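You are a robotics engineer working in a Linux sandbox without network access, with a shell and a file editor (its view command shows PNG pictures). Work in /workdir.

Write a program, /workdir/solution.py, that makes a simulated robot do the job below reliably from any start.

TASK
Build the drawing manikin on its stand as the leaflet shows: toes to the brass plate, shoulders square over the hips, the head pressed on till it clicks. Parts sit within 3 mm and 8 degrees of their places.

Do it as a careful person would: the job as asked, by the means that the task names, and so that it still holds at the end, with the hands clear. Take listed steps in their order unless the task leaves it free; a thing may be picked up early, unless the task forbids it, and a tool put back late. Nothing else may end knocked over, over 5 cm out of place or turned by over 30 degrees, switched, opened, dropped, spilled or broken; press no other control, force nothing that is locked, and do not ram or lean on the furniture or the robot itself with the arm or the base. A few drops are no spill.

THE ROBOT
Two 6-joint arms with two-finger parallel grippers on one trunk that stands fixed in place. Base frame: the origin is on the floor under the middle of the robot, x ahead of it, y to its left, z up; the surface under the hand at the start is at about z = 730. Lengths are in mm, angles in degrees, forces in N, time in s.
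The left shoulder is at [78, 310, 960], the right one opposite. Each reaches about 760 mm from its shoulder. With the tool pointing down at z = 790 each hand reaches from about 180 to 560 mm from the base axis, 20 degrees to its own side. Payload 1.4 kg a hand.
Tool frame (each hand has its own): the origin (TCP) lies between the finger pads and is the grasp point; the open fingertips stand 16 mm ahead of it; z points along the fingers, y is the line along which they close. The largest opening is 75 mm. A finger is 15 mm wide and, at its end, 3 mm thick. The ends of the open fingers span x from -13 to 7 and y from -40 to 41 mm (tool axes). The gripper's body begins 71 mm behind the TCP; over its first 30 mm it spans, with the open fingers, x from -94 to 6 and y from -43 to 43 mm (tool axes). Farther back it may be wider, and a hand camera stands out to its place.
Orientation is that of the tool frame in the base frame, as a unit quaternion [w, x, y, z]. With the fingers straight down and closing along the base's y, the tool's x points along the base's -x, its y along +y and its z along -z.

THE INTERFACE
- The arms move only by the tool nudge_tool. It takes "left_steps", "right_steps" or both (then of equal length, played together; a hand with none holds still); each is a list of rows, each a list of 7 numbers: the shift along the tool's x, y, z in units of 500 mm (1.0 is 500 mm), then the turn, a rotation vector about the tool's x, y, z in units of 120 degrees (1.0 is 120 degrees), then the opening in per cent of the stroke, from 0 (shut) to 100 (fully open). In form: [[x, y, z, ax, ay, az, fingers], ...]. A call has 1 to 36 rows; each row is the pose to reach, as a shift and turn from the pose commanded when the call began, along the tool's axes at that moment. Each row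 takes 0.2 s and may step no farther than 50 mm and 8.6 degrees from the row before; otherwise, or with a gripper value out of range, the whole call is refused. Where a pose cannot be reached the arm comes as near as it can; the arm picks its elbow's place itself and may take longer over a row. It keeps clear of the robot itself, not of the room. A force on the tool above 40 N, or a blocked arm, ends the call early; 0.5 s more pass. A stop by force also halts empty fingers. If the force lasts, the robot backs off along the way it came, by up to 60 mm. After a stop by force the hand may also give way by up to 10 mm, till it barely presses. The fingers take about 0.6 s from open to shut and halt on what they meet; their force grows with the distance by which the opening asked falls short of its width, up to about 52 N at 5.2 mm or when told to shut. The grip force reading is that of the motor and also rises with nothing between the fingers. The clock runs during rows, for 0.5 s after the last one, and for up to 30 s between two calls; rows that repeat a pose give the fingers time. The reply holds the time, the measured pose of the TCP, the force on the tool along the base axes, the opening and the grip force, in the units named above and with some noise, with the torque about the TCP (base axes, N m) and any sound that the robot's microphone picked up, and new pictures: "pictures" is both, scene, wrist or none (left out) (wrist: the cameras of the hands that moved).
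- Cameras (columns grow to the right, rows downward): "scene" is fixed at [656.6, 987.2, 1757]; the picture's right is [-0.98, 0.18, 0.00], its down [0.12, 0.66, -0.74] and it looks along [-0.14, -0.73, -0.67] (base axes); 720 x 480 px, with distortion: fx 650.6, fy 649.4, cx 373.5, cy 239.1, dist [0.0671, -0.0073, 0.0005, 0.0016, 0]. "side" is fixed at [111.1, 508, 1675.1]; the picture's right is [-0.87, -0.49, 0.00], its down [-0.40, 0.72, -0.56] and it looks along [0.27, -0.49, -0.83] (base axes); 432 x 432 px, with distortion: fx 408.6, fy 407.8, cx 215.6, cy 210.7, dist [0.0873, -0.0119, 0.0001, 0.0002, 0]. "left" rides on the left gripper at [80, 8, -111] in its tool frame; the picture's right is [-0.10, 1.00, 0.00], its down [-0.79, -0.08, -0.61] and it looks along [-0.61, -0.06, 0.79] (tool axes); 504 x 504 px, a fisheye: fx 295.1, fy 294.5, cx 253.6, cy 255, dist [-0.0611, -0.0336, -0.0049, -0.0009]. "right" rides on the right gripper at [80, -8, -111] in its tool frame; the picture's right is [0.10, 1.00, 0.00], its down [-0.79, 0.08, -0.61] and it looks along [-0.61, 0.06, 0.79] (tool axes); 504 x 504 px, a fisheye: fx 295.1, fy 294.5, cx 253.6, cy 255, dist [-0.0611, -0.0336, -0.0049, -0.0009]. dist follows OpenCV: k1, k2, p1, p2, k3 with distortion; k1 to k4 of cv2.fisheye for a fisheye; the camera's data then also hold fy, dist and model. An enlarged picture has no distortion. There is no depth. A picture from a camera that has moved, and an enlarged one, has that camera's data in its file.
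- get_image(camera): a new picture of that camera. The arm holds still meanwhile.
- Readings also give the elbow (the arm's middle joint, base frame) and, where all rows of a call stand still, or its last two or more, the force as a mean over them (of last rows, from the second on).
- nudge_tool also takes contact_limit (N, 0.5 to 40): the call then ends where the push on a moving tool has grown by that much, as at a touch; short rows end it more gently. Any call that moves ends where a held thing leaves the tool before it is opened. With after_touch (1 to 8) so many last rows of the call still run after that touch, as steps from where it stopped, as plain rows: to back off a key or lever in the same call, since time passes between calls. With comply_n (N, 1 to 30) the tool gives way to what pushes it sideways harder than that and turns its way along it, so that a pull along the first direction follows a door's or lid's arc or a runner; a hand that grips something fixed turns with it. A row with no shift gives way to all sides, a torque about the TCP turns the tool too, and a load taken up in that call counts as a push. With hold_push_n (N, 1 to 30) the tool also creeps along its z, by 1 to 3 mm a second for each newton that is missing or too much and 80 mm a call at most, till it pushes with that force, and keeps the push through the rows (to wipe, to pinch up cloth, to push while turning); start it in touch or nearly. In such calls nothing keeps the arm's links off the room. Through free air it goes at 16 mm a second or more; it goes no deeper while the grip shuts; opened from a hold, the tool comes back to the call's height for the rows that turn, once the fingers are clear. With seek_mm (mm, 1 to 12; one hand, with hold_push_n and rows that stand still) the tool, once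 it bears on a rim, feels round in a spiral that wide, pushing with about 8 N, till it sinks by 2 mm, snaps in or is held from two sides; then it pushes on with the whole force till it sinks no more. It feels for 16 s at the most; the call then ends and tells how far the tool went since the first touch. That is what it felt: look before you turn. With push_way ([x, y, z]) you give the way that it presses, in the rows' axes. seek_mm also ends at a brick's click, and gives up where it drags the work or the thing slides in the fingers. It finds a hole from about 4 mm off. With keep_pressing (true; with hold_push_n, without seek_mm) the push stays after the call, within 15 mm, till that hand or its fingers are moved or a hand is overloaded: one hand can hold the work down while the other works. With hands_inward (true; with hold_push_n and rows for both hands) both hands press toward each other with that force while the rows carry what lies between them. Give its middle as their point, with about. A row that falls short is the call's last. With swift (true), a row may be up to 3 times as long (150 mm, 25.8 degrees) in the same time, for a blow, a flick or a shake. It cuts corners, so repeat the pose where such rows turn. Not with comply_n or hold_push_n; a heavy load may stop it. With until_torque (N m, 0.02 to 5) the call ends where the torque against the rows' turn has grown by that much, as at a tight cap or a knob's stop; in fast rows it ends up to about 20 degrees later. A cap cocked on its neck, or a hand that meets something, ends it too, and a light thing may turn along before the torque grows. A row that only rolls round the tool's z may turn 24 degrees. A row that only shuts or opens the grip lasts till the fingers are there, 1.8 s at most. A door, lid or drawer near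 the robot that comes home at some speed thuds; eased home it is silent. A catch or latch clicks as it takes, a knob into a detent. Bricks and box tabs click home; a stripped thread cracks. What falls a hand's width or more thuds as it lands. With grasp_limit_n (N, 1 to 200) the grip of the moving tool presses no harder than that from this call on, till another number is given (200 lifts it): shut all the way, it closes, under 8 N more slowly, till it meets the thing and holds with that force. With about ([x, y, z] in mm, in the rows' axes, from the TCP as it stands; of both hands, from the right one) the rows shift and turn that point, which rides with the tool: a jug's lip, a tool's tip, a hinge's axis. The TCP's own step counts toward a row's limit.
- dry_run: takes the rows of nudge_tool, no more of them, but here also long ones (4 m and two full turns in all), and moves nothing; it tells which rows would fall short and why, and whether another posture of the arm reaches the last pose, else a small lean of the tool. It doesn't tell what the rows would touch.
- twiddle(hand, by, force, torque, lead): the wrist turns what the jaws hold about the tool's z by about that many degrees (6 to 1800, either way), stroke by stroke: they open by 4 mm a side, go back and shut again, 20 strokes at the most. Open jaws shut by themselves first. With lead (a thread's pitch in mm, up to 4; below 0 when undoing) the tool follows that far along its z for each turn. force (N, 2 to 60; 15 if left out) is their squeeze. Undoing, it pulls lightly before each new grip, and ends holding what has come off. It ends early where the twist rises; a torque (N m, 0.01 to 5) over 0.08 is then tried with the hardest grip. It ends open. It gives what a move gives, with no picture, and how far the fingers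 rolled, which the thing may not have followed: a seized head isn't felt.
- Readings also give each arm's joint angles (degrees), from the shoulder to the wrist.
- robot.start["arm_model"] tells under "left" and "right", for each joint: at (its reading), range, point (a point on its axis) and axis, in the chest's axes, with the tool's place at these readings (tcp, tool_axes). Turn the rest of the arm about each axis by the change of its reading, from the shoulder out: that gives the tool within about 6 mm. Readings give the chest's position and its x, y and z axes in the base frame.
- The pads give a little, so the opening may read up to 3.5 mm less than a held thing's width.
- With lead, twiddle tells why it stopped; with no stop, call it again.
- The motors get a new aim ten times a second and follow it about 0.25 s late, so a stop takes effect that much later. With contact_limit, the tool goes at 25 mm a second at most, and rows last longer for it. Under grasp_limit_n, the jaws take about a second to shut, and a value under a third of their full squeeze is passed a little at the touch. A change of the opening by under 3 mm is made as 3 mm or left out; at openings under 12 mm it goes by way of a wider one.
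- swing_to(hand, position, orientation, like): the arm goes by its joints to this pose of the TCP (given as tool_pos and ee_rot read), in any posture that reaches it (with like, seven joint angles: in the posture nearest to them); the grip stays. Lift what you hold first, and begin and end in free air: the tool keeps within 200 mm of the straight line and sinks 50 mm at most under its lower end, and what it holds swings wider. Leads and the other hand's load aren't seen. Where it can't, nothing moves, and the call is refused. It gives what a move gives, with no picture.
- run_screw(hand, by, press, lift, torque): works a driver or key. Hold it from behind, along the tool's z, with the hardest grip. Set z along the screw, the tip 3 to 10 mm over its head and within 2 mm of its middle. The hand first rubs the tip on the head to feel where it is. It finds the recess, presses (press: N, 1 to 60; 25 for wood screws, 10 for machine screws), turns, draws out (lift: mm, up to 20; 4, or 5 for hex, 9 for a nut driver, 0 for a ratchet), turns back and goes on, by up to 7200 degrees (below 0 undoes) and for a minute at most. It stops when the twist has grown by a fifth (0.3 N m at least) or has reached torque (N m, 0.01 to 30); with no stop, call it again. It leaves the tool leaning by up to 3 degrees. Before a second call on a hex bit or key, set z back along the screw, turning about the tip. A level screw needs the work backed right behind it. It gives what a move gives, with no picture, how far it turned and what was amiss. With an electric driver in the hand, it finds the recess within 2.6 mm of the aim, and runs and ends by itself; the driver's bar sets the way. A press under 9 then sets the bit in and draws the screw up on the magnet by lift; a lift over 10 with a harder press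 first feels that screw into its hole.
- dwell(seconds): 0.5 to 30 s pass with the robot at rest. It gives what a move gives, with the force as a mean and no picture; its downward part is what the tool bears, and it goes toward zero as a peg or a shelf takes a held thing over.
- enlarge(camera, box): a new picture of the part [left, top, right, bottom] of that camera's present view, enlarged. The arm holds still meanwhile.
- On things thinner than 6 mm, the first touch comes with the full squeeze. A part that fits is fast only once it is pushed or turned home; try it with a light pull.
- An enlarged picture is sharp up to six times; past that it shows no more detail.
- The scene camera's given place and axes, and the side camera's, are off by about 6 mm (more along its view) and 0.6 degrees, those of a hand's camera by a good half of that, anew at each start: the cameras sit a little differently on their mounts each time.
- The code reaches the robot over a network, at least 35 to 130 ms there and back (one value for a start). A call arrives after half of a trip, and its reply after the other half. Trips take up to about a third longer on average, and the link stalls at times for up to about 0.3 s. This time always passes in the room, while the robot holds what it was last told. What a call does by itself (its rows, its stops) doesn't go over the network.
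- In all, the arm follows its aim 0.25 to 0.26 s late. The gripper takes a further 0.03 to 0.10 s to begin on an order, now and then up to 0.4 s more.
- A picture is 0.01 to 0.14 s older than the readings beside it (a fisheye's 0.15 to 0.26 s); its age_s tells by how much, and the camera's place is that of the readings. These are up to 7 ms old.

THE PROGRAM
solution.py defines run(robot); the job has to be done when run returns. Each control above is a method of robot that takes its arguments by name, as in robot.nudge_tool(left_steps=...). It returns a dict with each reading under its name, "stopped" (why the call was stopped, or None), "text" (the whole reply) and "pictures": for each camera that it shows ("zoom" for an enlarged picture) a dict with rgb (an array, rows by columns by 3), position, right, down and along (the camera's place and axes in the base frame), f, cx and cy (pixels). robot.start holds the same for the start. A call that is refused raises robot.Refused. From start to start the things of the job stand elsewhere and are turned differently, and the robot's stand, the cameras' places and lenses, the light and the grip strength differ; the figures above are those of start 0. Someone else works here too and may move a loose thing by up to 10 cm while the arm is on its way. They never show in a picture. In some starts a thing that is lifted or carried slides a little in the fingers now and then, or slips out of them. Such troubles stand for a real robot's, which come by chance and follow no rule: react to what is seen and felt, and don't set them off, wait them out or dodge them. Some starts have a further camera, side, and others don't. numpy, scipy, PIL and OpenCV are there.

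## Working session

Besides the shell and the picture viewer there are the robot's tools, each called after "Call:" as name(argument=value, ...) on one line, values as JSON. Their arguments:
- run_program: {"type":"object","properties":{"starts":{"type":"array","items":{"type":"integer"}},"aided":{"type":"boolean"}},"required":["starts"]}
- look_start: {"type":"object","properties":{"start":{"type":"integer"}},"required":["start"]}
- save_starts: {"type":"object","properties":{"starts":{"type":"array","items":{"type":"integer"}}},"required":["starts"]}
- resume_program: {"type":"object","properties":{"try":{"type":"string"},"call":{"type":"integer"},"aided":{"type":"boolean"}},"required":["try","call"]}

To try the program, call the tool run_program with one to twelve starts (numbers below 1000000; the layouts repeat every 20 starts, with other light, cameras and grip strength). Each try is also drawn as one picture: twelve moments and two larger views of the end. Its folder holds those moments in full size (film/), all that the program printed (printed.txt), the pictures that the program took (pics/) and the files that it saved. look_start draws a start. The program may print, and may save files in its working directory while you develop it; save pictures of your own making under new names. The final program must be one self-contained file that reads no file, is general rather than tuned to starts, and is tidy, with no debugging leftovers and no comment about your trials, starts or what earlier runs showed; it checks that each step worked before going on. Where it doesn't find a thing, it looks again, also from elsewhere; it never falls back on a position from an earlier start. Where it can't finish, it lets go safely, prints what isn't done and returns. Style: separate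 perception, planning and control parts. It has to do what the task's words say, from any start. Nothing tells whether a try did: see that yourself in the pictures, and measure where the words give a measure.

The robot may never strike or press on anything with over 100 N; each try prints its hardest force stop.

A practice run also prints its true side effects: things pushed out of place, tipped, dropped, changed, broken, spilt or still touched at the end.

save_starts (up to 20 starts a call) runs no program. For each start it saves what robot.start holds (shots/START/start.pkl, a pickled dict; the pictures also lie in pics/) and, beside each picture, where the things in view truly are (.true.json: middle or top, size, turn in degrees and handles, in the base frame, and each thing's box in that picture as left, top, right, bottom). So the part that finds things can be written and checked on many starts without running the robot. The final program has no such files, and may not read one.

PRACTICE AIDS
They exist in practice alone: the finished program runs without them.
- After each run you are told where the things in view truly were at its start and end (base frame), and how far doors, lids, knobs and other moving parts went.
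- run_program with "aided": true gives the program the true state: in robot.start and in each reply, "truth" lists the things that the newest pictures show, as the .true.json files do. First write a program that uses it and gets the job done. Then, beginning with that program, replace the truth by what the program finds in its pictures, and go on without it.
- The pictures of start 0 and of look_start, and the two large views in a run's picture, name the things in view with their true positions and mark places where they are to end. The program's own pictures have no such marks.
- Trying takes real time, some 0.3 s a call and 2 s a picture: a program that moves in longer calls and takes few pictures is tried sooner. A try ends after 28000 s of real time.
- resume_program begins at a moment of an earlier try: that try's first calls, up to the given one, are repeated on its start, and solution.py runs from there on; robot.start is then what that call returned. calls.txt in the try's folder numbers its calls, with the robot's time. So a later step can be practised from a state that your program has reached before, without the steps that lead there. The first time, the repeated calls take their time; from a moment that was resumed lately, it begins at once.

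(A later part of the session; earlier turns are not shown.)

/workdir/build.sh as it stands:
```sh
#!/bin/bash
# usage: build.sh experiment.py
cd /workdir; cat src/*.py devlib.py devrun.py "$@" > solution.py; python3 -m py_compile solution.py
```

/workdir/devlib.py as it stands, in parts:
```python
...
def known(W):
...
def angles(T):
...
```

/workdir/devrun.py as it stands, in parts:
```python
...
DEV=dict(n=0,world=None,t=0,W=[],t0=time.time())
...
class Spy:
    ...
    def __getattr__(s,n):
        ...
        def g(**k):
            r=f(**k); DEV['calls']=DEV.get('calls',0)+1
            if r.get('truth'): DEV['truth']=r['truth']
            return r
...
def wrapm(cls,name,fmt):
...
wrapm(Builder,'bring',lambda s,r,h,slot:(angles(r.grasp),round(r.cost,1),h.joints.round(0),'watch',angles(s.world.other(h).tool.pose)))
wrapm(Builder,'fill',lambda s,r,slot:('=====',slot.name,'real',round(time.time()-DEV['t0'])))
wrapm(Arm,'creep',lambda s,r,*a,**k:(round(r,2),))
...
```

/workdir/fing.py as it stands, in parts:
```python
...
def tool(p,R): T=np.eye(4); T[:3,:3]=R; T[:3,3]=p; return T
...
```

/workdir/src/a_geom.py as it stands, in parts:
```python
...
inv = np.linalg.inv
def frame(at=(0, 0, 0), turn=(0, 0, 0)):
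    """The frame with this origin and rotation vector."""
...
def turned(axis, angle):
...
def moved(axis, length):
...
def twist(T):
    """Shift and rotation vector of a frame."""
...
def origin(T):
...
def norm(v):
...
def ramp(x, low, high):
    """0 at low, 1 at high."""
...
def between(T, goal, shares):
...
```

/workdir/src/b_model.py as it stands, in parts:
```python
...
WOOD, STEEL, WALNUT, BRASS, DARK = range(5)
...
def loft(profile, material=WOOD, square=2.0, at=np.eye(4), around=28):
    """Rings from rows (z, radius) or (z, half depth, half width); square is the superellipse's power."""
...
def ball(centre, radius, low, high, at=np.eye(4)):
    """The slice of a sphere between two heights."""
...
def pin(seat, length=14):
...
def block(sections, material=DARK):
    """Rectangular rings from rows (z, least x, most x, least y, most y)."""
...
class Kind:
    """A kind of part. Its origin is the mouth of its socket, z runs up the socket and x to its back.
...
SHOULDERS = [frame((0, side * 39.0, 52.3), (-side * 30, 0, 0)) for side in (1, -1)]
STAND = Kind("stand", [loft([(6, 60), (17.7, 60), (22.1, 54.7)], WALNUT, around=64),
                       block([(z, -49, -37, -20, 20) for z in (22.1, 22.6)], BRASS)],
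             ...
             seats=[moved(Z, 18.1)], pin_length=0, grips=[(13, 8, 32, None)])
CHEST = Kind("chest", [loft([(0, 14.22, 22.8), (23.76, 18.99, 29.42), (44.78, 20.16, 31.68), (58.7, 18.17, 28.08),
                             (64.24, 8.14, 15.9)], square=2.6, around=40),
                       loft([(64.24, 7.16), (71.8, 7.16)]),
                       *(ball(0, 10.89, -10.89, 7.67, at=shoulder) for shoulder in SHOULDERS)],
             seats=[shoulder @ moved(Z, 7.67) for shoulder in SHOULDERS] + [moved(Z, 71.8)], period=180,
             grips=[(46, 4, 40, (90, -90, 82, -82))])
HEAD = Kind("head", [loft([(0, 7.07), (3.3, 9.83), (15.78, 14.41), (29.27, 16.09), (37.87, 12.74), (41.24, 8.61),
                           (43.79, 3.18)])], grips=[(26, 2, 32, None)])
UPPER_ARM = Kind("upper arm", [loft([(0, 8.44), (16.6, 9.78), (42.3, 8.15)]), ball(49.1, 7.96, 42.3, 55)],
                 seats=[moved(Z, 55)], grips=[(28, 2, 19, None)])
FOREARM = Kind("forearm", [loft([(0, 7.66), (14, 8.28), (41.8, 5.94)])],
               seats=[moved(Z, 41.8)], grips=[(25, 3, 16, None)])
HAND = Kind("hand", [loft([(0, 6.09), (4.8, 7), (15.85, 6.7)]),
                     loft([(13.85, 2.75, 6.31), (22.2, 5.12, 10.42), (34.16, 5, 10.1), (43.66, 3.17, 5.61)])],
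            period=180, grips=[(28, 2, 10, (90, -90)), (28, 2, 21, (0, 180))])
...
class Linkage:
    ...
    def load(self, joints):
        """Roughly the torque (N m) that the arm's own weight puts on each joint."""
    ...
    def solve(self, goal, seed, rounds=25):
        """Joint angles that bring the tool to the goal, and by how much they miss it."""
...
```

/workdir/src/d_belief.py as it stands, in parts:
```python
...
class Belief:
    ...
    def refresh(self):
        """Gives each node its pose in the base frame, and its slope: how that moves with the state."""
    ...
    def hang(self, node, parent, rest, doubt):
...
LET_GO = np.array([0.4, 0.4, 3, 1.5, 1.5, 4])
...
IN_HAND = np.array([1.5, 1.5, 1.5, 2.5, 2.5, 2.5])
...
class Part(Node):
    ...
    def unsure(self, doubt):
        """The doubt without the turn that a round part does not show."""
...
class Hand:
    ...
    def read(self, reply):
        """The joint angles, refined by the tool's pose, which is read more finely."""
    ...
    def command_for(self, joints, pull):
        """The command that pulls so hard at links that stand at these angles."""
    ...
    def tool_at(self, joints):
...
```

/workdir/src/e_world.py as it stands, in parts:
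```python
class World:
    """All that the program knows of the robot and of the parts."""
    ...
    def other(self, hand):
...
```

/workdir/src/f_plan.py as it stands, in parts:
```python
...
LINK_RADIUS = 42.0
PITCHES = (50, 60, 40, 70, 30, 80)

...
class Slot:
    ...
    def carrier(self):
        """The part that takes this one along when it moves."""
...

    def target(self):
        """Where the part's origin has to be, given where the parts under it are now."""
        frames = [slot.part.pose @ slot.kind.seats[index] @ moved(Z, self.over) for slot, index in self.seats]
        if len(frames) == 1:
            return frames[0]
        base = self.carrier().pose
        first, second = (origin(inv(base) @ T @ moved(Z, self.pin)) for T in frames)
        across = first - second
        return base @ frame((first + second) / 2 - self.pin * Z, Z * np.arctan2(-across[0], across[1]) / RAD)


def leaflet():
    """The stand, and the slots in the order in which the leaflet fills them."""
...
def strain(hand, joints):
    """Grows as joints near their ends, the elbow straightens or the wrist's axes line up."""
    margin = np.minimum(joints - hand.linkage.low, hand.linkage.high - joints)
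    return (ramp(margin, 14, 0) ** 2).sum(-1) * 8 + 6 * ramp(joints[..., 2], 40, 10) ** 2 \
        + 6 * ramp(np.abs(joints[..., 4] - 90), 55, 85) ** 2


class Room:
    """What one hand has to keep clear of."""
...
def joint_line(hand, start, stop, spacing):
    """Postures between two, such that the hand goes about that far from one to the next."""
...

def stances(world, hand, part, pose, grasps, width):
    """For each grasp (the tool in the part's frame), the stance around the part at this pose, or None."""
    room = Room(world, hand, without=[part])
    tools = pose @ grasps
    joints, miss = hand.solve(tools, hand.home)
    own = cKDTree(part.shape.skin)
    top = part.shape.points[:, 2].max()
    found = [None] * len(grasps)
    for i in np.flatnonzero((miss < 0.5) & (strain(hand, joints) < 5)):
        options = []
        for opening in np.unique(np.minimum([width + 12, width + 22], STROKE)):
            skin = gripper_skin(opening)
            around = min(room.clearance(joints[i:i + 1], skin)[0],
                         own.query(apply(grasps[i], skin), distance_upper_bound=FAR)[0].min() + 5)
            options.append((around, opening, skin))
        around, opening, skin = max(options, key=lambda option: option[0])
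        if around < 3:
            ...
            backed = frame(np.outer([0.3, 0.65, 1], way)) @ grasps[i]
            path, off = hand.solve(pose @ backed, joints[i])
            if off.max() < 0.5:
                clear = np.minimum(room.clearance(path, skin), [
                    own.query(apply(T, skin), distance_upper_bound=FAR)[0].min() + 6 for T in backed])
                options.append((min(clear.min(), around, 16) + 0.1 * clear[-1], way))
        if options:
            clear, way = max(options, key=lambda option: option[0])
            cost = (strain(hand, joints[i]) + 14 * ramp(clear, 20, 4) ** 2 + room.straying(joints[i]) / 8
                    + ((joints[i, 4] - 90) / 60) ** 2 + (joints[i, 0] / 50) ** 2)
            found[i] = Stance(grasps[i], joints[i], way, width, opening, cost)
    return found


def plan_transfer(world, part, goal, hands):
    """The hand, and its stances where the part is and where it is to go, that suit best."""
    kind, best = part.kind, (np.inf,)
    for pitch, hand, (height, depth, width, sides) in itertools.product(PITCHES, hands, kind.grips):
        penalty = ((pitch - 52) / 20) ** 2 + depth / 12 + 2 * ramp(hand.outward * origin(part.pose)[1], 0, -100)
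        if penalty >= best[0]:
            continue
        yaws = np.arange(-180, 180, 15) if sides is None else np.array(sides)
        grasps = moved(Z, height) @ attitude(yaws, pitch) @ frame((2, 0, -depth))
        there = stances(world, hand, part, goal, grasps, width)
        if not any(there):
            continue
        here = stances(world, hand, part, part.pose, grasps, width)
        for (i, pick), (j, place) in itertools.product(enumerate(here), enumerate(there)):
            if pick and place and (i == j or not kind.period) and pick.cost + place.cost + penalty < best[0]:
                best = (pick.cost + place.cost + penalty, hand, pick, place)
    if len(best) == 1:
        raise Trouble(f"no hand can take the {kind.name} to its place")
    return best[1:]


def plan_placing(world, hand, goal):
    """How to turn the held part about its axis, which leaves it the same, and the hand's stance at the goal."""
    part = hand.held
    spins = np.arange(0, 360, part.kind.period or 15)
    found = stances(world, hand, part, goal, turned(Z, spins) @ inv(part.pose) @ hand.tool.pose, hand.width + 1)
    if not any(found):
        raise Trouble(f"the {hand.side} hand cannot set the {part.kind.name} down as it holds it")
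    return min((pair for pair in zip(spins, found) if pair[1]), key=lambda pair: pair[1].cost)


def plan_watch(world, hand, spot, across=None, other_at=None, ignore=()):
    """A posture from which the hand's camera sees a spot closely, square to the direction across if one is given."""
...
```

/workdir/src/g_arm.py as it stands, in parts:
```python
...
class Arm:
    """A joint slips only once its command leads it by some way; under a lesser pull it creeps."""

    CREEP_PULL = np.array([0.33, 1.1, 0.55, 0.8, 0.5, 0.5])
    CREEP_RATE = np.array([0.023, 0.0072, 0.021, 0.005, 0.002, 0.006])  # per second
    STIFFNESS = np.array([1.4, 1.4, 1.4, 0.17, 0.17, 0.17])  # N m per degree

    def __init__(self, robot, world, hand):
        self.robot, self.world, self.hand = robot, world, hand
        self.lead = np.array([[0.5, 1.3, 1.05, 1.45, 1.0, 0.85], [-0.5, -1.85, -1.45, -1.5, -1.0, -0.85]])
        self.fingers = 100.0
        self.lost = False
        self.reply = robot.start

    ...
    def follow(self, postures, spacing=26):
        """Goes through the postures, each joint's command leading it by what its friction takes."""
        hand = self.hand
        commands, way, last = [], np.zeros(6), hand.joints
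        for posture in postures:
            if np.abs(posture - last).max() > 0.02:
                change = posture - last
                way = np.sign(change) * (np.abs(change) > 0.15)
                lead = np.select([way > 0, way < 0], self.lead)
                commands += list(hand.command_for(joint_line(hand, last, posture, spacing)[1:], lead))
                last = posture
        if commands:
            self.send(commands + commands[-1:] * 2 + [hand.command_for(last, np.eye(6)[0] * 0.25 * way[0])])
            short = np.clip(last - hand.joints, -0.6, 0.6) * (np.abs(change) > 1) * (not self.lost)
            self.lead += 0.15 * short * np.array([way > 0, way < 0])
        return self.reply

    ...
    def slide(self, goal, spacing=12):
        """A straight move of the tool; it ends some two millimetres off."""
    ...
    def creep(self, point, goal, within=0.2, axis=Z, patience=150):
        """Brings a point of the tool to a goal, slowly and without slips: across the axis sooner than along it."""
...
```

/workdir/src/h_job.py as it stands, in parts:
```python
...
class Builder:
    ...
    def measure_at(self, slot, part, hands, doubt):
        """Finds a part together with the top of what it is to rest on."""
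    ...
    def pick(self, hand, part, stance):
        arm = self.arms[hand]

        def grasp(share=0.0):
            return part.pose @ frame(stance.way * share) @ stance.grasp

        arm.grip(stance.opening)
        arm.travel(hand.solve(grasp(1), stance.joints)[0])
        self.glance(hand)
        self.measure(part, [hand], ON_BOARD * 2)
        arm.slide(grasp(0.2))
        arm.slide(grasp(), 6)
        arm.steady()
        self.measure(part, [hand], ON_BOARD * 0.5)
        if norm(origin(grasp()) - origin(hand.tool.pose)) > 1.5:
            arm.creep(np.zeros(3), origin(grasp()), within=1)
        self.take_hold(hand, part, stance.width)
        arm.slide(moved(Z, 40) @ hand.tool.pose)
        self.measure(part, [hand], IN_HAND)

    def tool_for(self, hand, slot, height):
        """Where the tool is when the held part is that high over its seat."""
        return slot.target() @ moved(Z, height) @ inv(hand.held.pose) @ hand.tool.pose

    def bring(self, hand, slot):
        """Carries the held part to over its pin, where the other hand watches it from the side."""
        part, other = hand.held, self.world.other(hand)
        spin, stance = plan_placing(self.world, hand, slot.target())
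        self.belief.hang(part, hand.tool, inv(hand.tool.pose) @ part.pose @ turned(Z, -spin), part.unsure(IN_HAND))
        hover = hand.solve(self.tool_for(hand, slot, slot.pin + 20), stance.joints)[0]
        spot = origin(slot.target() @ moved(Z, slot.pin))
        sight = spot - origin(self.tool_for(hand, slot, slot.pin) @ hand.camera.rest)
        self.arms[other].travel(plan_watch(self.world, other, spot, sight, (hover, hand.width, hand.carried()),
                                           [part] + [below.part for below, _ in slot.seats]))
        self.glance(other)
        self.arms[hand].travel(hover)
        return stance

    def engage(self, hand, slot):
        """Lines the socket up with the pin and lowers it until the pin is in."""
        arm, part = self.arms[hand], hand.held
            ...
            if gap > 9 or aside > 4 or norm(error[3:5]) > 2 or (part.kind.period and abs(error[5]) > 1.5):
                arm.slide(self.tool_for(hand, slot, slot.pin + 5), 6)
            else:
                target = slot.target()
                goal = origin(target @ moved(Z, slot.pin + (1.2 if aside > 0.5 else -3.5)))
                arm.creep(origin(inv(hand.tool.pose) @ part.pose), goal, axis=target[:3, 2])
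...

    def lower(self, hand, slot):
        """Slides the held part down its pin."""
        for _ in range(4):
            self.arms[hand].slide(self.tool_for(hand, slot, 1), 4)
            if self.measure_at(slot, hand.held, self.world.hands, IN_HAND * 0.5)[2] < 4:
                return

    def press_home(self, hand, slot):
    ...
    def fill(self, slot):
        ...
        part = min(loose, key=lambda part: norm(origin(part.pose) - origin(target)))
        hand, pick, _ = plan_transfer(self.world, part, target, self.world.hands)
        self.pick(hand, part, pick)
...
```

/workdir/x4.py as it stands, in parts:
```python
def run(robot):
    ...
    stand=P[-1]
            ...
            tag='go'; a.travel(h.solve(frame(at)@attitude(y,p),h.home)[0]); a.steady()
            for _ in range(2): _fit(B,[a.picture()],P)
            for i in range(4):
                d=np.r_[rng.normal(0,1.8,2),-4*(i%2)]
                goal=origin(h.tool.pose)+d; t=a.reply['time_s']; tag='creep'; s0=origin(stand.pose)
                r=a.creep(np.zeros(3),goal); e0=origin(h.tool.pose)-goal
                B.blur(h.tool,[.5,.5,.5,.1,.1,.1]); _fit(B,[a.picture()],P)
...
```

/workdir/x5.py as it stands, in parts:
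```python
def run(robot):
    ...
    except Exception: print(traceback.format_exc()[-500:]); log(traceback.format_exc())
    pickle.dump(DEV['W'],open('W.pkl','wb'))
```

```bash
cd /workdir && python3 - <<'E'
import re
def sub(f,a,b,c=1):
    s=open(f).read(); assert a in s,(f,a); open(f,'w').write(s.replace(a,b,c))
m='src/b_model.py'
s=open(m).read()
i=s.index('STAND = Kind('); j=s.index('CHEST = Kind(')
s=s[:i]+'''STAND = Kind("stand", [loft([(6, 60), (17.5, 60), (22, 55)], WALNUT, around=64),
                       block([(z, -49, -37, -20, 20) for z in (22, 22.6)], BRASS)],
             seats=[frame((0, side * 18, 22)) for side in (1, -1)], period=360)
SHIN = Kind("shin", [loft([(0, 9), (15.8, 8.9), (22, 7.1), (34.8, 8.2), (57.8, 11.05), (70, 9.65)]),
                     ball(78, 10, 70, 86),
                     loft([(6.2, 3, 6), (7, 4.75, 7.75), (8.7, 5.5, 8.5), (29.4, 5.5, 8.5), (31.1, 4.75, 7.75),
                           (31.9, 3, 6)], square=5, at=frame((0, 0, 5.5), (0, -90, 0)))],
            seats=[moved(Z, 86)], period=360, grips=[(58, 2, 22, None), (58, 8, 22, None)])
THIGH = Kind("thigh", [loft([(0, 9.4), (30, 12.3), (51.6, 13.4), (62, 11.3)]), ball(68.85, 11.6, 62, 78)],
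             seats=[moved(Z, 78)], grips=[(49, 2, 27, None), (49, 8, 27, None)])
HIPS = Kind("hips", [loft([(0, 16.75, 27.9), (3, 18.95, 31.3), (14.1, 19, 31.2), (29.9, 16.5, 27.2), (36, 14.1, 23.1)],
                          square=2.6, around=40)],
            seats=[moved(Z, 36)], pin_length=34, period=180,
            grips=[(13, 4, 63, (0, 180)), (13, 4, 38, (90, -90))])
WAIST = Kind("waist", [loft([(0, 13.1), (4.4, 15.2), (9, 15.9), (13.6, 15.2), (18, 13.1)])],
             seats=[moved(Z, 18)], pin_length=0, grips=[(13, 8, 32, None)])
'''+s[j:]
s=s.replace('(71.8, 7.16)','(72, 7.16)').replace('moved(Z, 71.8)','moved(Z, 72)').replace('(43.79, 3.18)','(44, 3.18)').replace('(41.8, 5.94)','(42, 5.94)').replace('moved(Z, 41.8)','moved(Z, 42)').replace('(43.66, 3.17','(44, 3.17')
open(m,'w').write(s)

p='src/f_plan.py'
sub(p,'''    def target(self):
''','''    def ideal(self):
        """Where the part's origin is in a manikin that stands quite straight."""
        if not self.seats:
            return self.part.pose
        frames = [slot.ideal() @ slot.kind.seats[index] @ moved(Z, self.over) for slot, index in self.seats]
        return between(frames[0], frames[-1], 0.5)

    def target(self):
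''')
sub(p,'6 * ramp(joints[..., 2], 40, 10) ** 2','8 * ramp(joints[..., 2], 65, 25) ** 2')
sub(p,'''def stances(world, hand, part, pose, grasps, width):
    """For each grasp (the tool in the part's frame), the stance around the part at this pose, or None."""
    room = Room(world, hand, without=[part])
    tools = pose @ grasps
    joints, miss = hand.solve(tools, hand.home)
''','''def stances(world, hand, part, pose, lift, grasps, width):
    """For each grasp (the tool in the part's frame), the stance around the part at this pose, or None.

    The hand has to reach as well when the part is lifted from there.
    """
    room = Room(world, hand, without=[part])
    joints, miss = hand.solve(pose @ grasps, hand.home)
    lifted, short = hand.solve(frame(lift) @ pose @ grasps, joints)
    strains = np.maximum(strain(hand, joints), strain(hand, lifted))
''')
sub(p,'np.flatnonzero((miss < 0.5) & (strain(hand, joints) < 5))','np.flatnonzero((np.maximum(miss, short) < 0.5) & (strains < 6))')
sub(p,'cost = (strain(hand, joints[i]) + 14','cost = (strains[i] + 14')
sub(p,'''def plan_transfer(world, part, goal, hands):
    """The hand, and its stances where the part is and where it is to go, that suit best."""
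    kind, best = part.kind, (np.inf,)
''','''def plan_transfer(world, part, slot, hands):
    """The hand, and its stances where the part is and where it is to go, that suit best."""
    kind, best = part.kind, (np.inf,)
''')
sub(p,'there = stances(world, hand, part, goal, grasps, width)','there = stances(world, hand, part, slot.ideal(), slot.approach(), grasps, width)')
sub(p,'here = stances(world, hand, part, part.pose, grasps, width)','here = stances(world, hand, part, part.pose, LIFT * Z, grasps, width)')
sub(p,'def plan_placing(world, hand, goal):','def plan_placing(world, hand, slot):')
sub(p,'''    found = stances(world, hand, part, goal, turned(Z, spins) @ inv(part.pose) @ hand.tool.pose, hand.width + 1)
''','''    grasps = turned(Z, spins) @ inv(part.pose) @ hand.tool.pose
    found = stances(world, hand, part, slot.ideal(), slot.approach(), grasps, hand.width + 1)
''')
sub(p,'''    def ideal(self):''','''    def approach(self):
        """From the seat to where the part hovers over its pin."""
        return self.ideal()[:3, 2] * (self.pin + HOVER)

    def ideal(self):''')
sub(p,'PITCHES = (','LIFT, HOVER = 40.0, 22.0\nPITCHES = (')

a='src/g_arm.py'
sub(a,'''                lead = np.select([way > 0, way < 0], self.lead)
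                commands += list(hand.command_for(joint_line(hand, last, posture, spacing)[1:], lead))
''','''                for joints in joint_line(hand, last, posture, spacing)[1:]:
                    friction = 1 + self.LOAD_SHARE * (np.abs(hand.linkage.load(joints)) / self.USUAL_LOAD - 1)
                    commands.append(hand.command_for(joints, np.select([way > 0, way < 0], self.lead) * friction))
''')
sub(a,'''    STIFFNESS =''','''    LOAD_SHARE = np.array([0, 0.9, 0.6, 0.3, 0, 0])  # of the friction at the usual load
    USUAL_LOAD = np.array([1, 7, 4.7, 0.85, 1, 1])  # N m
    STIFFNESS =''')

j='src/h_job.py'
sub(j,'arm.slide(moved(Z, 40) @','arm.slide(moved(Z, LIFT) @')
sub(j,'''    def tool_for(self, hand, slot, height):
        """Where the tool is when the held part is that high over its seat."""
        return slot.target() @ moved(Z, height) @ inv(hand.held.pose) @ hand.tool.pose
''','''    def tool_for(self, hand, seat, height):
        """Where the tool is when the held part is that high over a seat."""
        return seat @ moved(Z, height) @ inv(hand.held.pose) @ hand.tool.pose
''')
sub(j,'plan_placing(self.world, hand, slot.target())','plan_placing(self.world, hand, slot)')
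sub(j,'self.tool_for(hand, slot, slot.pin + 20)','self.tool_for(hand, slot.target(), slot.pin + HOVER)')
sub(j,'self.tool_for(hand, slot, slot.pin) @','self.tool_for(hand, slot.target(), slot.pin) @')
sub(j,'self.tool_for(hand, slot, slot.pin + 5)','self.tool_for(hand, slot.target(), slot.pin + 5)')
sub(j,'''        for _ in range(4):
            self.arms[hand].slide(self.tool_for(hand, slot, 1), 4)
            if self.measure_at(slot, hand.held, self.world.hands, IN_HAND * 0.5)[2] < 4:
                return
''','''        for _ in range(2):
            self.arms[hand].slide(self.tool_for(hand, slot.ideal(), 1), 4)
            if self.measure_at(slot, hand.held, self.world.hands, IN_HAND * 0.5)[2] < 4:
                return
''')
sub(j,'plan_transfer(self.world, part, target, self.world.hands)','plan_transfer(self.world, part, slot, self.world.hands)')
sub(j,'''        if norm(origin(grasp()) - origin(hand.tool.pose)) > 1.5:
            arm.creep(np.zeros(3), origin(grasp()), within=1)
''','''        excess = norm(origin(inv(grasp()) @ hand.tool.pose) / [2.5, 1.3, 2.5])
        if excess > 1:
            arm.creep(np.zeros(3), origin(between(grasp(), hand.tool.pose, 0.7 / excess)), within=0.3)
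''')
sub(j,'(1.2 if aside > 0.5 else -3.5)','(1.5 if aside > 0.5 else -3)')

d='devrun.py'
sub(d,'''            r=f(**k); DEV['calls']''','''            t=time.time(); r=f(**k); e=DEV.setdefault('T',{}).setdefault(n,[0,0]); e[0]+=1; e[1]+=time.time()-t; DEV['calls']''')
sub(d,"round(time.time()-DEV['t0'])))","round(time.time()-DEV['t0']),'cpu',round(time.process_time()),{k:(v[0],round(v[1])) for k,v in DEV['T'].items()},pickle.dump((DEV['W'],DEV['L']),open('W.pkl','wb'))))")
sub(d,"W=[],","W=[],L=[],")
open(d,'a').write('''_follow=Arm.follow
def follow(self,postures,spacing=26):
    j0=self.hand.joints; lead=self.lead.copy(); r=_follow(self,postures,spacing)
    DEV['L'].append((DEV['t'],self.hand.side,j0,np.array(postures),self.hand.joints,lead,spacing,self.lost,self.hand.linkage.load(self.hand.joints)))
    return r
Arm.follow=follow
wrapm(Builder,'let_go',lambda s,r,h,slot,*a:('IDEAL',slot.name,[(x.name[:7],twist(inv(x.ideal())@(x.part or s.last).pose).round(1).tolist()) for x in s.slots if x is slot or (x.part and x.name in('hips','chest'))]))
_pick=Builder.pick
def pick(self,h,part,*a): self.last=part; return _pick(self,h,part,*a)
Builder.pick=pick
''')
sub('x5.py',"pickle.dump(DEV['W'],","pickle.dump((DEV['W'],DEV['L']),")
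E
cat > t2.py <<'E'
exec(open('dev.py').read())
st=pickle.load(open('shots/1/start.pkl','rb'))
W=World(st); P=known(W); B=W.belief
for h in W.hands: h.wrist.joints=h.home
B.refresh(); stand,slots=leaflet(); stand.part=P[-1]
for slot in slots:
    goal=slot.ideal(); part=min([p for p in P if p.kind is slot.kind and p.parent is W.board],key=lambda p:norm(origin(p.pose)-origin(goal)))
    t=time.time()
    try:
        h,pick,place=plan_transfer(W,part,slot,W.hands)
        print(part.kind.name,h.side,'pick',angles(pick.grasp),origin(pick.grasp).round(0),pick.opening,pick.way.round(0),round(pick.cost,1),pick.joints.round(0),'\n     place',angles(place.grasp),place.opening,place.way.round(0),round(place.cost,1),place.joints.round(0),round(time.time()-t,1))
        t=time.time(); o=W.other(h); spot=origin(goal@moved(Z,slot.pin)); cam=origin(goal@place.grasp@h.camera.rest)
        q=plan_watch(W,o,spot,spot-cam,(place.joints,30,np.zeros((0,3))),[part]+[b.part for b,_ in slot.seats]); T=o.tool_at(q)
        print('     watch',angles(T),round(norm(origin(T@o.camera.rest)-spot)),q.round(0),round(time.time()-t,1))
    except Trouble as e: print(part.kind.name,e)
    c=slot.carrier(); B.hang(part,c,inv(c.pose)@goal,part.unsure(LET_GO)); slot.part=part
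E
OMP_NUM_THREADS=1 python3 t2.py
```

```text
shin left pick (-15, 50) [-3.  1. 58.] 44.0 [-27.   7.  61.] 0.2 [ 19.  39. 110. -19.  93.   3.] 
     place (-15, 50) 44.0 [-27.   7.  61.] 0.5 [ 33.  37. 106. -11. 104.  12.] 3.4
     watch (75, 50) 290 [ 18.  28. 100.  20.  50. -45.] 0.2
shin right pick (75, 40) [-1. -3. 58.] 44.0 [ -6. -22.  63.] 0.4 [ 16.  53.  73.  31.  56. -52.] 
     place (75, 40) 44.0 [ -6. -22.  63.] 0.6 [ 28.  50.  73.  27.  62. -40.] 6.8
     watch (-15, 50) 290 [ 48.  21. 134. -20. 115.  23.] 0.1
thigh left pick (-15, 50) [-3.  1. 49.] 49.0 [-29.   8.  65.] 0.0 [ 11.  38. 115. -23.  87.  -3.] 
     place (-45, 50) 49.0 [-22.  22.  65.] 0.3 [ 26.  29.  99.   4.  76. -13.] 1.3
     watch (45, 50) 290 [ 31.   8. 127.  -4.  80.  -9.] 0.1
thigh right pick (15, 50) [-3. -1. 49.] 49.0 [-29.  -8.  65.] 0.2 [ 16.  39. 112. -21.  91.   1.] 
     place (75, 50) 49.0 [ -8. -29.  65.] 0.8 [ 25.  40.  78.  24.  54. -37.] 3.4
     watch (-15, 50) 290 [ 48.   7. 126.   2. 115.  23.] 0.1
hips no hand can take the hips to its place
waist left pick (-30, 50) [-6.  4. 17.] 44.0 [-28.  16.  70.] 7.0 [ 19.  26. 158. -54.  82.  -7.] 
     place (-60, 50) 54.0 [-24.  41.  40.] 0.7 [ 25.  28.  80.  28.  64. -25.] 3.6
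     watch (30, 50) 290 [ 40.  -2. 106.  27.  98.   7.] 0.1
chest right pick (82, 60) [-1. -4. 46.] 62.0 [ -6. -42.  74.] 15.0 [-11.  64.  62.  59.  30. -95.] 
     place (82, 60) 62.0 [ -6. -42.  74.] 3.6 [ 24.  39.  57.  42.  43. -39.] 0.6
     watch (0, 50) 290 [ 54.   9.  90.  45. 128.  41.] 0.1
head left pick (-75, 50) [-1.  3. 26.] 54.0 [-12.  46.  40.] 1.3 [ 49.  46. 104. -18.  70. -17.] 
     place (-30, 50) 54.0 [-28.  16.  70.] 2.4 [32. 26. 61. 43. 91.  1.] 1.6
     watch (60, 50) 290 [ 19.   9.  76.  53.  60. -29.] 0.1
upper arm left pick (-15, 50) [-3.  1. 28.] 41.0 [-26.   7.  58.] 0.4 [ 25.  32. 136. -37.  98.   6.] 
     place (-15, 50) 41.0 [-26.   7.  58.] 0.2 [20. 10. 96. 12. 78. 26.] 1.4
     watch (60, 50) 290 [ 26.  11.  77.  47.  65. -23.] 0.1
upper arm right pick (15, 50) [-3. -1. 28.] 41.0 [-26.  -7.  58.] 0.5 [ 31.  34. 130. -33. 102.  11.] 
     place (15, 50) 41.0 [-26.  -7.  58.] 0.3 [25. 14. 92. 12. 83. 29.] 1.8
     watch (-60, 62) 290 [ 17.   1.  90.  36.  53. -24.] 0.1
forearm left pick (-15, 50) [-3.  1. 25.] 38.0 [-25.   7.  55.] 0.7 [ 14.  30. 141. -41.  89.  -1.] 
     place (0, 50) 38.0 [-26.   0.  55.] 0.2 [19. 11. 80. 33. 87. 35.] 1.4
     watch (75, 75) 235 [ 22.  22.  58.  34.  40. -19.] 0.0
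forearm right pick (30, 50) [-3. -2. 25.] 38.0 [-22. -13.  55.] 0.8 [ 16.  31. 138. -38.  80.  -9.] 
     place (15, 50) 38.0 [-25.  -7.  55.] 0.2 [22. 12. 84. 22. 79. 27.] 1.4
     watch (-60, 62) 235 [ 26.  15.  65.  43.  61. -17.] 0.0
hand left pick (0, 50) [-3.  0. 28.] 43.0 [-28.   0.  60.] 0.0 [  7.  28. 144. -42.  95.   4.] 
     place (0, 50) 43.0 [-28.   0.  60.] 0.4 [16. 13. 69. 42. 84. 33.] 0.2
     watch (60, 62) 290 [ 31.  18.  50.  54.  64. -15.] 0.0
hand right pick (0, 50) [-3.  0. 28.] 43.0 [-28.   0.  60.] 0.1 [ 15.  29. 142. -40. 101.   9.] 
     place (0, 50) 43.0 [-28.   0.  60.] 0.9 [22. 16. 65. 43. 89. 37.] 0.3
     watch (-60, 62) 290 [ 24.  13.  56.  55.  59. -19.] 0.0
```

```bash
cd /workdir && sed -i 's/grips=\[(13, 4, 63, (0, 180)), (13, 4, 38, (90, -90))\]/grips=[(17, 4, 63, (0, 180)), (17, 4, 38, (90, -90))]/' src/b_model.py && OMP_NUM_THREADS=1 python3 t2.py | grep -A2 hips; ./build.sh x5.py
```

```text
hips left pick (0, 50) [-4.  0. 18.] 75.0 [-46.   0.  98.] 5.2 [  3.  42. 118. -30.  93.   2.] 
     place (0, 50) 75.0 [-71.  -0.  60.] 1.5 [ 38.  31.  84.  22. 118.  27.] 1.4
     watch (75, 50) 290 [ 12.  20.  89.  43.  47. -51.] 0.1
```

Call:
run_program(starts=[1,2,3,4,5,6], aided=true)

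```text
start 1: the program ran to its end; ended at 1204 s after 372 calls; force stops 0; side effects: none; picture: runs/015_start1/film.png
truly, at the start (base frame, mm): manikin shin middle [544.0, 136.0, 792.0], turned -90.0 degrees; manikin thigh middle [555.0, 199.0, 788.0], turned -90.0 degrees; manikin upper arm middle [455.0, 136.0, 776.0], turned -90.0 degrees; manikin forearm middle [455.0, 201.0, 770.0], turned -90.0 degrees; manikin hand middle [455.0, 266.0, 764.0], turned -90.0 degrees; manikin shin middle [544.0, -94.0, 792.0], turned -90.0 degrees; manikin thigh middle [555.0, -157.0, 788.0], turned -90.0 degrees; manikin upper arm middle [455.0, -94.0, 776.0], turned -90.0 degrees; manikin forearm middle [455.0, -159.0, 770.0], turned -90.0 degrees; manikin hand middle [455.0, -224.0, 764.0], turned -90.0 degrees; manikin hips middle [555.0, 276.0, 777.0], turned -90.0 degrees; manikin waist middle [373.0, 171.0, 751.0], turned -90.0 degrees; manikin chest middle [555.0, -264.0, 785.0], turned -90.0 degrees; manikin head middle [373.0, -129.0, 764.0], turned 180.0 degrees; rinsing cup middle [375.0, 441.0, 763.0], turned -90.0 degrees; clamp knob middle [365.0, 536.0, 750.0], turned 180.0 degrees
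truly, at the end (base frame, mm): manikin shin middle [509.0, 39.0, 814.0], turned -90.0 degrees; manikin thigh middle [520.0, 39.0, 896.0], turned -120.0 degrees; manikin upper arm middle [455.0, 136.0, 776.0], turned -90.0 degrees; manikin forearm middle [455.0, 201.0, 770.0], turned -90.0 degrees; manikin hand middle [455.0, 266.0, 764.0], turned -90.0 degrees; manikin shin middle [509.0, 3.0, 814.0], turned -90.0 degrees; manikin thigh middle [520.0, 3.0, 896.0], turned -30.0 degrees; manikin upper arm middle [455.0, -94.0, 776.0], turned -90.0 degrees; manikin forearm middle [455.0, -159.0, 770.0], turned -90.0 degrees; manikin hand middle [455.0, -224.0, 764.0], turned -90.0 degrees; manikin hips middle [520.0, 21.0, 963.0], turned -90.0 degrees; manikin waist middle [368.0, 117.0, 751.0], turned -102.0 degrees; manikin chest middle [555.0, -264.0, 785.0], turned -90.0 degrees; manikin head middle [373.0, -129.0, 764.0], turned 180.0 degrees; rinsing cup middle [375.0, 441.0, 763.0], turned -90.0 degrees; manikin stand middle [520.0, 21.0, 760.0], turned -90.0 degrees
a): self.last=part; return _pick(self,h,part,*a)
                                                     ~~~~~^^^^^^^^^^^^^^^^
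  File "solution.py", line 1441, in g
    try: r=f(self,*a,**k)
           ~^^^^^^^^^^^^^
  File "solution.py", line 1280, in pick
    self.measure(part, [hand], ON_BOARD * 2)
    ~~~~~~~~~~~~^^^^^^^^^^^^^^^^^^^^^^^^^^^^
  File "solution.py", line 1247, in measure
    raise Astray(f"the {part.kind.name} is not where it was")
<run_path>.Astray: the waist is not where it was

start 2: the program ran to its end; ended at 2864 s after 793 calls; force stops 0; side effects: mk upper0 is still touched; picture: runs/015_start2/film.png
truly, at the start (base frame, mm): manikin shin middle [544.0, 136.0, 792.0], turned -90.0 degrees; manikin thigh middle [555.0, 199.0, 788.0], turned -90.0 degrees; manikin upper arm middle [455.0, 136.0, 776.0], turned -90.0 degrees; manikin forearm middle [455.0, 201.0, 770.0], turned -90.0 degrees; manikin hand middle [455.0, 266.0, 764.0], turned -90.0 degrees; manikin shin middle [544.0, -94.0, 792.0], turned -90.0 degrees; manikin thigh middle [555.0, -157.0, 788.0], turned -90.0 degrees; manikin upper arm middle [455.0, -94.0, 776.0], turned -90.0 degrees; manikin forearm middle [455.0, -159.0, 770.0], turned -90.0 degrees; manikin hand middle [455.0, -224.0, 764.0], turned -90.0 degrees; manikin hips middle [555.0, 276.0, 777.0], turned -90.0 degrees; manikin waist middle [373.0, 171.0, 751.0], turned -90.0 degrees; manikin chest middle [555.0, -264.0, 785.0], turned -90.0 degrees; manikin head middle [373.0, -129.0, 764.0], turned 180.0 degrees; rinsing cup middle [375.0, 441.0, 763.0], turned -90.0 degrees; clamp knob middle [365.0, 536.0, 750.0], turned 180.0 degrees
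truly, at the end (base frame, mm): manikin shin middle [510.0, 36.0, 815.0], turned -92.0 degrees; manikin thigh middle [521.0, 28.0, 897.0], turned -127.0 degrees; manikin upper arm middle [548.0, 49.0, 1091.0], turned -148.0 degrees; manikin forearm middle [455.0, 201.0, 770.0], turned -90.0 degrees; manikin hand middle [455.0, 266.0, 764.0], turned -90.0 degrees; manikin shin middle [509.0, 0.0, 814.0], turned -93.0 degrees; manikin thigh middle [518.0, -8.0, 896.0], turned -36.0 degrees; manikin upper arm middle [455.0, -94.0, 776.0], turned -90.0 degrees; manikin forearm middle [455.0, -159.0, 770.0], turned -90.0 degrees; manikin hand middle [455.0, -224.0, 764.0], turned -90.0 degrees; manikin hips middle [518.0, 1.0, 965.0], turned -97.0 degrees; manikin waist middle [518.0, 0.0, 975.0], turned -119.0 degrees; manikin chest middle [516.0, -7.0, 1027.0], turned -120.0 degrees; manikin head middle [514.0, -14.0, 1077.0], turned -165.0 degrees; manikin stand middle [520.0, 21.0, 760.0], turned -90.0 degrees; manikin parts board middle [485.0, -99.0, 741.0], turned -90.0 degrees
 (most recent call last):
  File "solution.py", line 1475, in run
    for slot in b.slots: b.fill(slot)
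                         ~~~~~~^^^^^^
  File "solution.py", line 1441, in g
    try: r=f(self,*a,**k)
           ~^^^^^^^^^^^^^
  File "solution.py", line 1361, in fill
    self.engage(hand, slot)
    ~~~~~~~~~~~^^^^^^^^^^^^
  File "solution.py", line 1327, in engage
    raise Trouble(f"the {slot.name} does not go onto its pin")
<run_path>.Trouble: the right upper arm does not go onto its pin

start 3: the program ran to its end; ended at 1858 s after 534 calls; force stops 0; side effects: mk chest is still touched; picture: runs/015_start3/film.png
truly, at the start (base frame, mm): manikin shin middle [544.0, 136.0, 792.0], turned -90.0 degrees; manikin thigh middle [555.0, 199.0, 788.0], turned -90.0 degrees; manikin upper arm middle [455.0, 136.0, 776.0], turned -90.0 degrees; manikin forearm middle [455.0, 201.0, 770.0], turned -90.0 degrees; manikin hand middle [455.0, 266.0, 764.0], turned -90.0 degrees; manikin shin middle [544.0, -94.0, 792.0], turned -90.0 degrees; manikin thigh middle [555.0, -157.0, 788.0], turned -90.0 degrees; manikin upper arm middle [455.0, -94.0, 776.0], turned -90.0 degrees; manikin forearm middle [455.0, -159.0, 770.0], turned -90.0 degrees; manikin hand middle [455.0, -224.0, 764.0], turned -90.0 degrees; manikin hips middle [555.0, 276.0, 777.0], turned -90.0 degrees; manikin waist middle [373.0, 171.0, 751.0], turned -90.0 degrees; manikin chest middle [555.0, -264.0, 785.0], turned -90.0 degrees; manikin head middle [373.0, -129.0, 764.0], turned 180.0 degrees; rinsing cup middle [375.0, 441.0, 763.0], turned -90.0 degrees; clamp knob middle [365.0, 536.0, 750.0], turned 180.0 degrees
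truly, at the end (base frame, mm): manikin shin middle [509.0, 39.0, 814.0], turned -90.0 degrees; manikin thigh middle [520.0, 39.0, 896.0], turned -105.0 degrees; manikin upper arm middle [455.0, 136.0, 776.0], turned -90.0 degrees; manikin forearm middle [455.0, 201.0, 770.0], turned -90.0 degrees; manikin hand middle [455.0, 266.0, 764.0], turned -90.0 degrees; manikin shin middle [509.0, 2.0, 814.0], turned -89.0 degrees; manikin thigh middle [520.0, 3.0, 896.0], turned -30.0 degrees; manikin upper arm middle [455.0, -94.0, 776.0], turned -90.0 degrees; manikin forearm middle [455.0, -159.0, 770.0], turned -90.0 degrees; manikin hand middle [455.0, -224.0, 764.0], turned -90.0 degrees; manikin hips middle [520.0, 21.0, 963.0], turned -90.0 degrees; manikin waist middle [519.0, 20.0, 973.0], turned -128.0 degrees; manikin chest middle [517.0, 18.0, 1061.0], turned -95.0 degrees; manikin head middle [373.0, -129.0, 764.0], turned 180.0 degrees; manikin stand middle [520.0, 21.0, 760.0], turned -90.0 degrees; manikin parts board middle [485.0, -99.0, 741.0], turned -90.0 degrees
l_for(hand, slot.target(), slot.pin + 5), 6)
    ~~~~~~~~~^^^^^^^^^^^^^^^^^^^^^^^^^^^^^^^^^^^^^^^^^^^^^^^^^^^^^
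  File "solution.py", line 1165, in slide
    return self.follow(self.postures(between(tool, goal, np.arange(1, count + 1) / count)), spacing)
                       ~~~~~~~~~~~~~^^^^^^^^^^^^^^^^^^^^^^^^^^^^^^^^^^^^^^^^^^^^^^^^^^^^^^
  File "solution.py", line 1158, in postures
    raise Trouble(f"the {self.hand.side} hand cannot reach")
<run_path>.Trouble: the right hand cannot reach

start 4: the program ran to its end; ended at 1415 s after 414 calls; force stops 0; side effects: none; picture: runs/015_start4/film.png
truly, at the start (base frame, mm): manikin shin middle [544.0, 136.0, 792.0], turned -90.0 degrees; manikin thigh middle [555.0, 199.0, 788.0], turned -90.0 degrees; manikin upper arm middle [455.0, 136.0, 776.0], turned -90.0 degrees; manikin forearm middle [455.0, 201.0, 770.0], turned -90.0 degrees; manikin hand middle [455.0, 266.0, 764.0], turned -90.0 degrees; manikin shin middle [544.0, -94.0, 792.0], turned -90.0 degrees; manikin thigh middle [555.0, -157.0, 788.0], turned -90.0 degrees; manikin upper arm middle [455.0, -94.0, 776.0], turned -90.0 degrees; manikin forearm middle [455.0, -159.0, 770.0], turned -90.0 degrees; manikin hand middle [455.0, -224.0, 764.0], turned -90.0 degrees; manikin hips middle [555.0, 276.0, 777.0], turned -90.0 degrees; manikin waist middle [373.0, 171.0, 751.0], turned -90.0 degrees; manikin chest middle [555.0, -264.0, 785.0], turned -90.0 degrees; manikin head middle [373.0, -129.0, 764.0], turned 180.0 degrees; rinsing cup middle [375.0, 441.0, 763.0], turned -90.0 degrees; clamp knob middle [365.0, 536.0, 750.0], turned 180.0 degrees
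truly, at the end (base frame, mm): manikin shin middle [509.0, 38.0, 814.0], turned -90.0 degrees; manikin thigh middle [520.0, 38.0, 896.0], turned -120.0 degrees; manikin upper arm middle [455.0, 136.0, 776.0], turned -90.0 degrees; manikin forearm middle [455.0, 201.0, 770.0], turned -90.0 degrees; manikin hand middle [455.0, 266.0, 764.0], turned -90.0 degrees; manikin shin middle [510.0, 2.0, 814.0], turned -90.0 degrees; manikin thigh middle [520.0, 2.0, 896.0], turned -30.0 degrees; manikin upper arm middle [455.0, -94.0, 776.0], turned -90.0 degrees; manikin forearm middle [455.0, -159.0, 770.0], turned -90.0 degrees; manikin hand middle [455.0, -224.0, 764.0], turned -90.0 degrees; manikin hips middle [520.0, 20.0, 963.0], turned -90.0 degrees; manikin waist middle [388.0, 90.0, 751.0], turned -176.0 degrees; manikin chest middle [555.0, -264.0, 785.0], turned -90.0 degrees; manikin head middle [373.0, -129.0, 764.0], turned 180.0 degrees; manikin stand middle [520.0, 20.0, 760.0], turned -90.0 degrees; rinsing cup middle [375.0, 441.0, 763.0], turned -90.0 degrees
a): self.last=part; return _pick(self,h,part,*a)
                                                     ~~~~~^^^^^^^^^^^^^^^^
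  File "solution.py", line 1441, in g
    try: r=f(self,*a,**k)
           ~^^^^^^^^^^^^^
  File "solution.py", line 1280, in pick
    self.measure(part, [hand], ON_BOARD * 2)
    ~~~~~~~~~~~~^^^^^^^^^^^^^^^^^^^^^^^^^^^^
  File "solution.py", line 1247, in measure
    raise Astray(f"the {part.kind.name} is not where it was")
<run_path>.Astray: the waist is not where it was

start 5: the program ran to its end; ended at 2033 s after 551 calls; force stops 0; side effects: none; picture: runs/015_start5/film.png
truly, at the start (base frame, mm): manikin shin middle [544.0, 136.0, 792.0], turned -90.0 degrees; manikin thigh middle [555.0, 199.0, 788.0], turned -90.0 degrees; manikin upper arm middle [455.0, 136.0, 776.0], turned -90.0 degrees; manikin forearm middle [455.0, 201.0, 770.0], turned -90.0 degrees; manikin hand middle [455.0, 266.0, 764.0], turned -90.0 degrees; manikin shin middle [544.0, -94.0, 792.0], turned -90.0 degrees; manikin thigh middle [555.0, -157.0, 788.0], turned -90.0 degrees; manikin upper arm middle [455.0, -94.0, 776.0], turned -90.0 degrees; manikin forearm middle [455.0, -159.0, 770.0], turned -90.0 degrees; manikin hand middle [455.0, -224.0, 764.0], turned -90.0 degrees; manikin hips middle [555.0, 276.0, 777.0], turned -90.0 degrees; manikin waist middle [373.0, 171.0, 751.0], turned -90.0 degrees; manikin chest middle [555.0, -264.0, 785.0], turned -90.0 degrees; manikin head middle [373.0, -129.0, 764.0], turned 180.0 degrees; rinsing cup middle [375.0, 441.0, 763.0], turned -90.0 degrees; clamp knob middle [365.0, 536.0, 750.0], turned 180.0 degrees
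truly, at the end (base frame, mm): manikin shin middle [509.0, 39.0, 814.0], turned -89.0 degrees; manikin thigh middle [520.0, 39.0, 896.0], turned -120.0 degrees; manikin upper arm middle [455.0, 136.0, 776.0], turned -90.0 degrees; manikin forearm middle [455.0, 201.0, 770.0], turned -90.0 degrees; manikin hand middle [455.0, 266.0, 764.0], turned -90.0 degrees; manikin shin middle [509.0, 3.0, 814.0], turned -90.0 degrees; manikin thigh middle [520.0, 3.0, 896.0], turned -30.0 degrees; manikin upper arm middle [455.0, -94.0, 776.0], turned -90.0 degrees; manikin forearm middle [455.0, -159.0, 770.0], turned -90.0 degrees; manikin hand middle [455.0, -224.0, 764.0], turned -90.0 degrees; manikin hips middle [520.0, 21.0, 963.0], turned -89.0 degrees; manikin waist middle [520.0, 21.0, 973.0], turned -103.0 degrees; manikin chest middle [520.0, 21.0, 1025.0], turned -89.0 degrees; manikin head middle [373.0, -129.0, 764.0], turned 180.0 degrees; manikin stand middle [520.0, 21.0, 760.0], turned -90.0 degrees; manikin parts board middle [485.0, -99.0, 741.0], turned -90.0 degrees
ce.way) @ hand.tool.pose)
    ~~~~~~~~~~~~~~~~~~~~~^^^^^^^^^^^^^^^^^^^^^^^^^^^^^^^^^^^^^^^^^^^^^^^^^^^^^^^^^^^^
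  File "solution.py", line 1165, in slide
    return self.follow(self.postures(between(tool, goal, np.arange(1, count + 1) / count)), spacing)
                       ~~~~~~~~~~~~~^^^^^^^^^^^^^^^^^^^^^^^^^^^^^^^^^^^^^^^^^^^^^^^^^^^^^^
  File "solution.py", line 1158, in postures
    raise Trouble(f"the {self.hand.side} hand cannot reach")
<run_path>.Trouble: the right hand cannot reach

start 6: the program ran to its end; ended at 2074 s after 531 calls; force stops 0; side effects: none; picture: runs/015_start6/film.png
truly, at the start (base frame, mm): manikin shin middle [544.0, 136.0, 792.0], turned -90.0 degrees; manikin thigh middle [555.0, 199.0, 788.0], turned -90.0 degrees; manikin upper arm middle [455.0, 136.0, 776.0], turned -90.0 degrees; manikin forearm middle [455.0, 201.0, 770.0], turned -90.0 degrees; manikin hand middle [455.0, 266.0, 764.0], turned -90.0 degrees; manikin shin middle [544.0, -94.0, 792.0], turned -90.0 degrees; manikin thigh middle [555.0, -157.0, 788.0], turned -90.0 degrees; manikin upper arm middle [455.0, -94.0, 776.0], turned -90.0 degrees; manikin forearm middle [455.0, -159.0, 770.0], turned -90.0 degrees; manikin hand middle [455.0, -224.0, 764.0], turned -90.0 degrees; manikin hips middle [555.0, 276.0, 777.0], turned -90.0 degrees; manikin waist middle [373.0, 171.0, 751.0], turned -90.0 degrees; manikin chest middle [555.0, -264.0, 785.0], turned -90.0 degrees; manikin head middle [373.0, -129.0, 764.0], turned 180.0 degrees; rinsing cup middle [375.0, 441.0, 763.0], turned -90.0 degrees; clamp knob middle [365.0, 536.0, 750.0], turned 180.0 degrees
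truly, at the end (base frame, mm): manikin shin middle [509.0, 39.0, 814.0], turned -90.0 degrees; manikin thigh middle [520.0, 39.0, 896.0], turned -120.0 degrees; manikin upper arm middle [455.0, 136.0, 776.0], turned -90.0 degrees; manikin forearm middle [455.0, 201.0, 770.0], turned -90.0 degrees; manikin hand middle [455.0, 266.0, 764.0], turned -90.0 degrees; manikin shin middle [509.0, 3.0, 814.0], turned -91.0 degrees; manikin thigh middle [520.0, 3.0, 896.0], turned -30.0 degrees; manikin upper arm middle [455.0, -94.0, 776.0], turned -90.0 degrees; manikin forearm middle [455.0, -159.0, 770.0], turned -90.0 degrees; manikin hand middle [455.0, -224.0, 764.0], turned -90.0 degrees; manikin hips middle [520.0, 21.0, 963.0], turned -91.0 degrees; manikin waist middle [373.0, 171.0, 751.0], turned -90.0 degrees; manikin chest middle [555.0, -264.0, 785.0], turned -90.0 degrees; manikin head middle [373.0, -129.0, 764.0], turned 180.0 degrees; manikin stand middle [520.0, 21.0, 760.0], turned -90.0 degrees; rinsing cup middle [375.0, 441.0, 763.0], turned -90.0 degrees
self.last=part; return _pick(self,h,part,*a)
                                                     ~~~~~^^^^^^^^^^^^^^^^
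  File "solution.py", line 1441, in g
    try: r=f(self,*a,**k)
           ~^^^^^^^^^^^^^
  File "solution.py", line 1284, in pick
    self.measure(part, [hand], ON_BOARD * 0.5)
    ~~~~~~~~~~~~^^^^^^^^^^^^^^^^^^^^^^^^^^^^^^
  File "solution.py", line 1247, in measure
    raise Astray(f"the {part.kind.name} is not where it was")
<run_path>.Astray: the waist is not where it was
```

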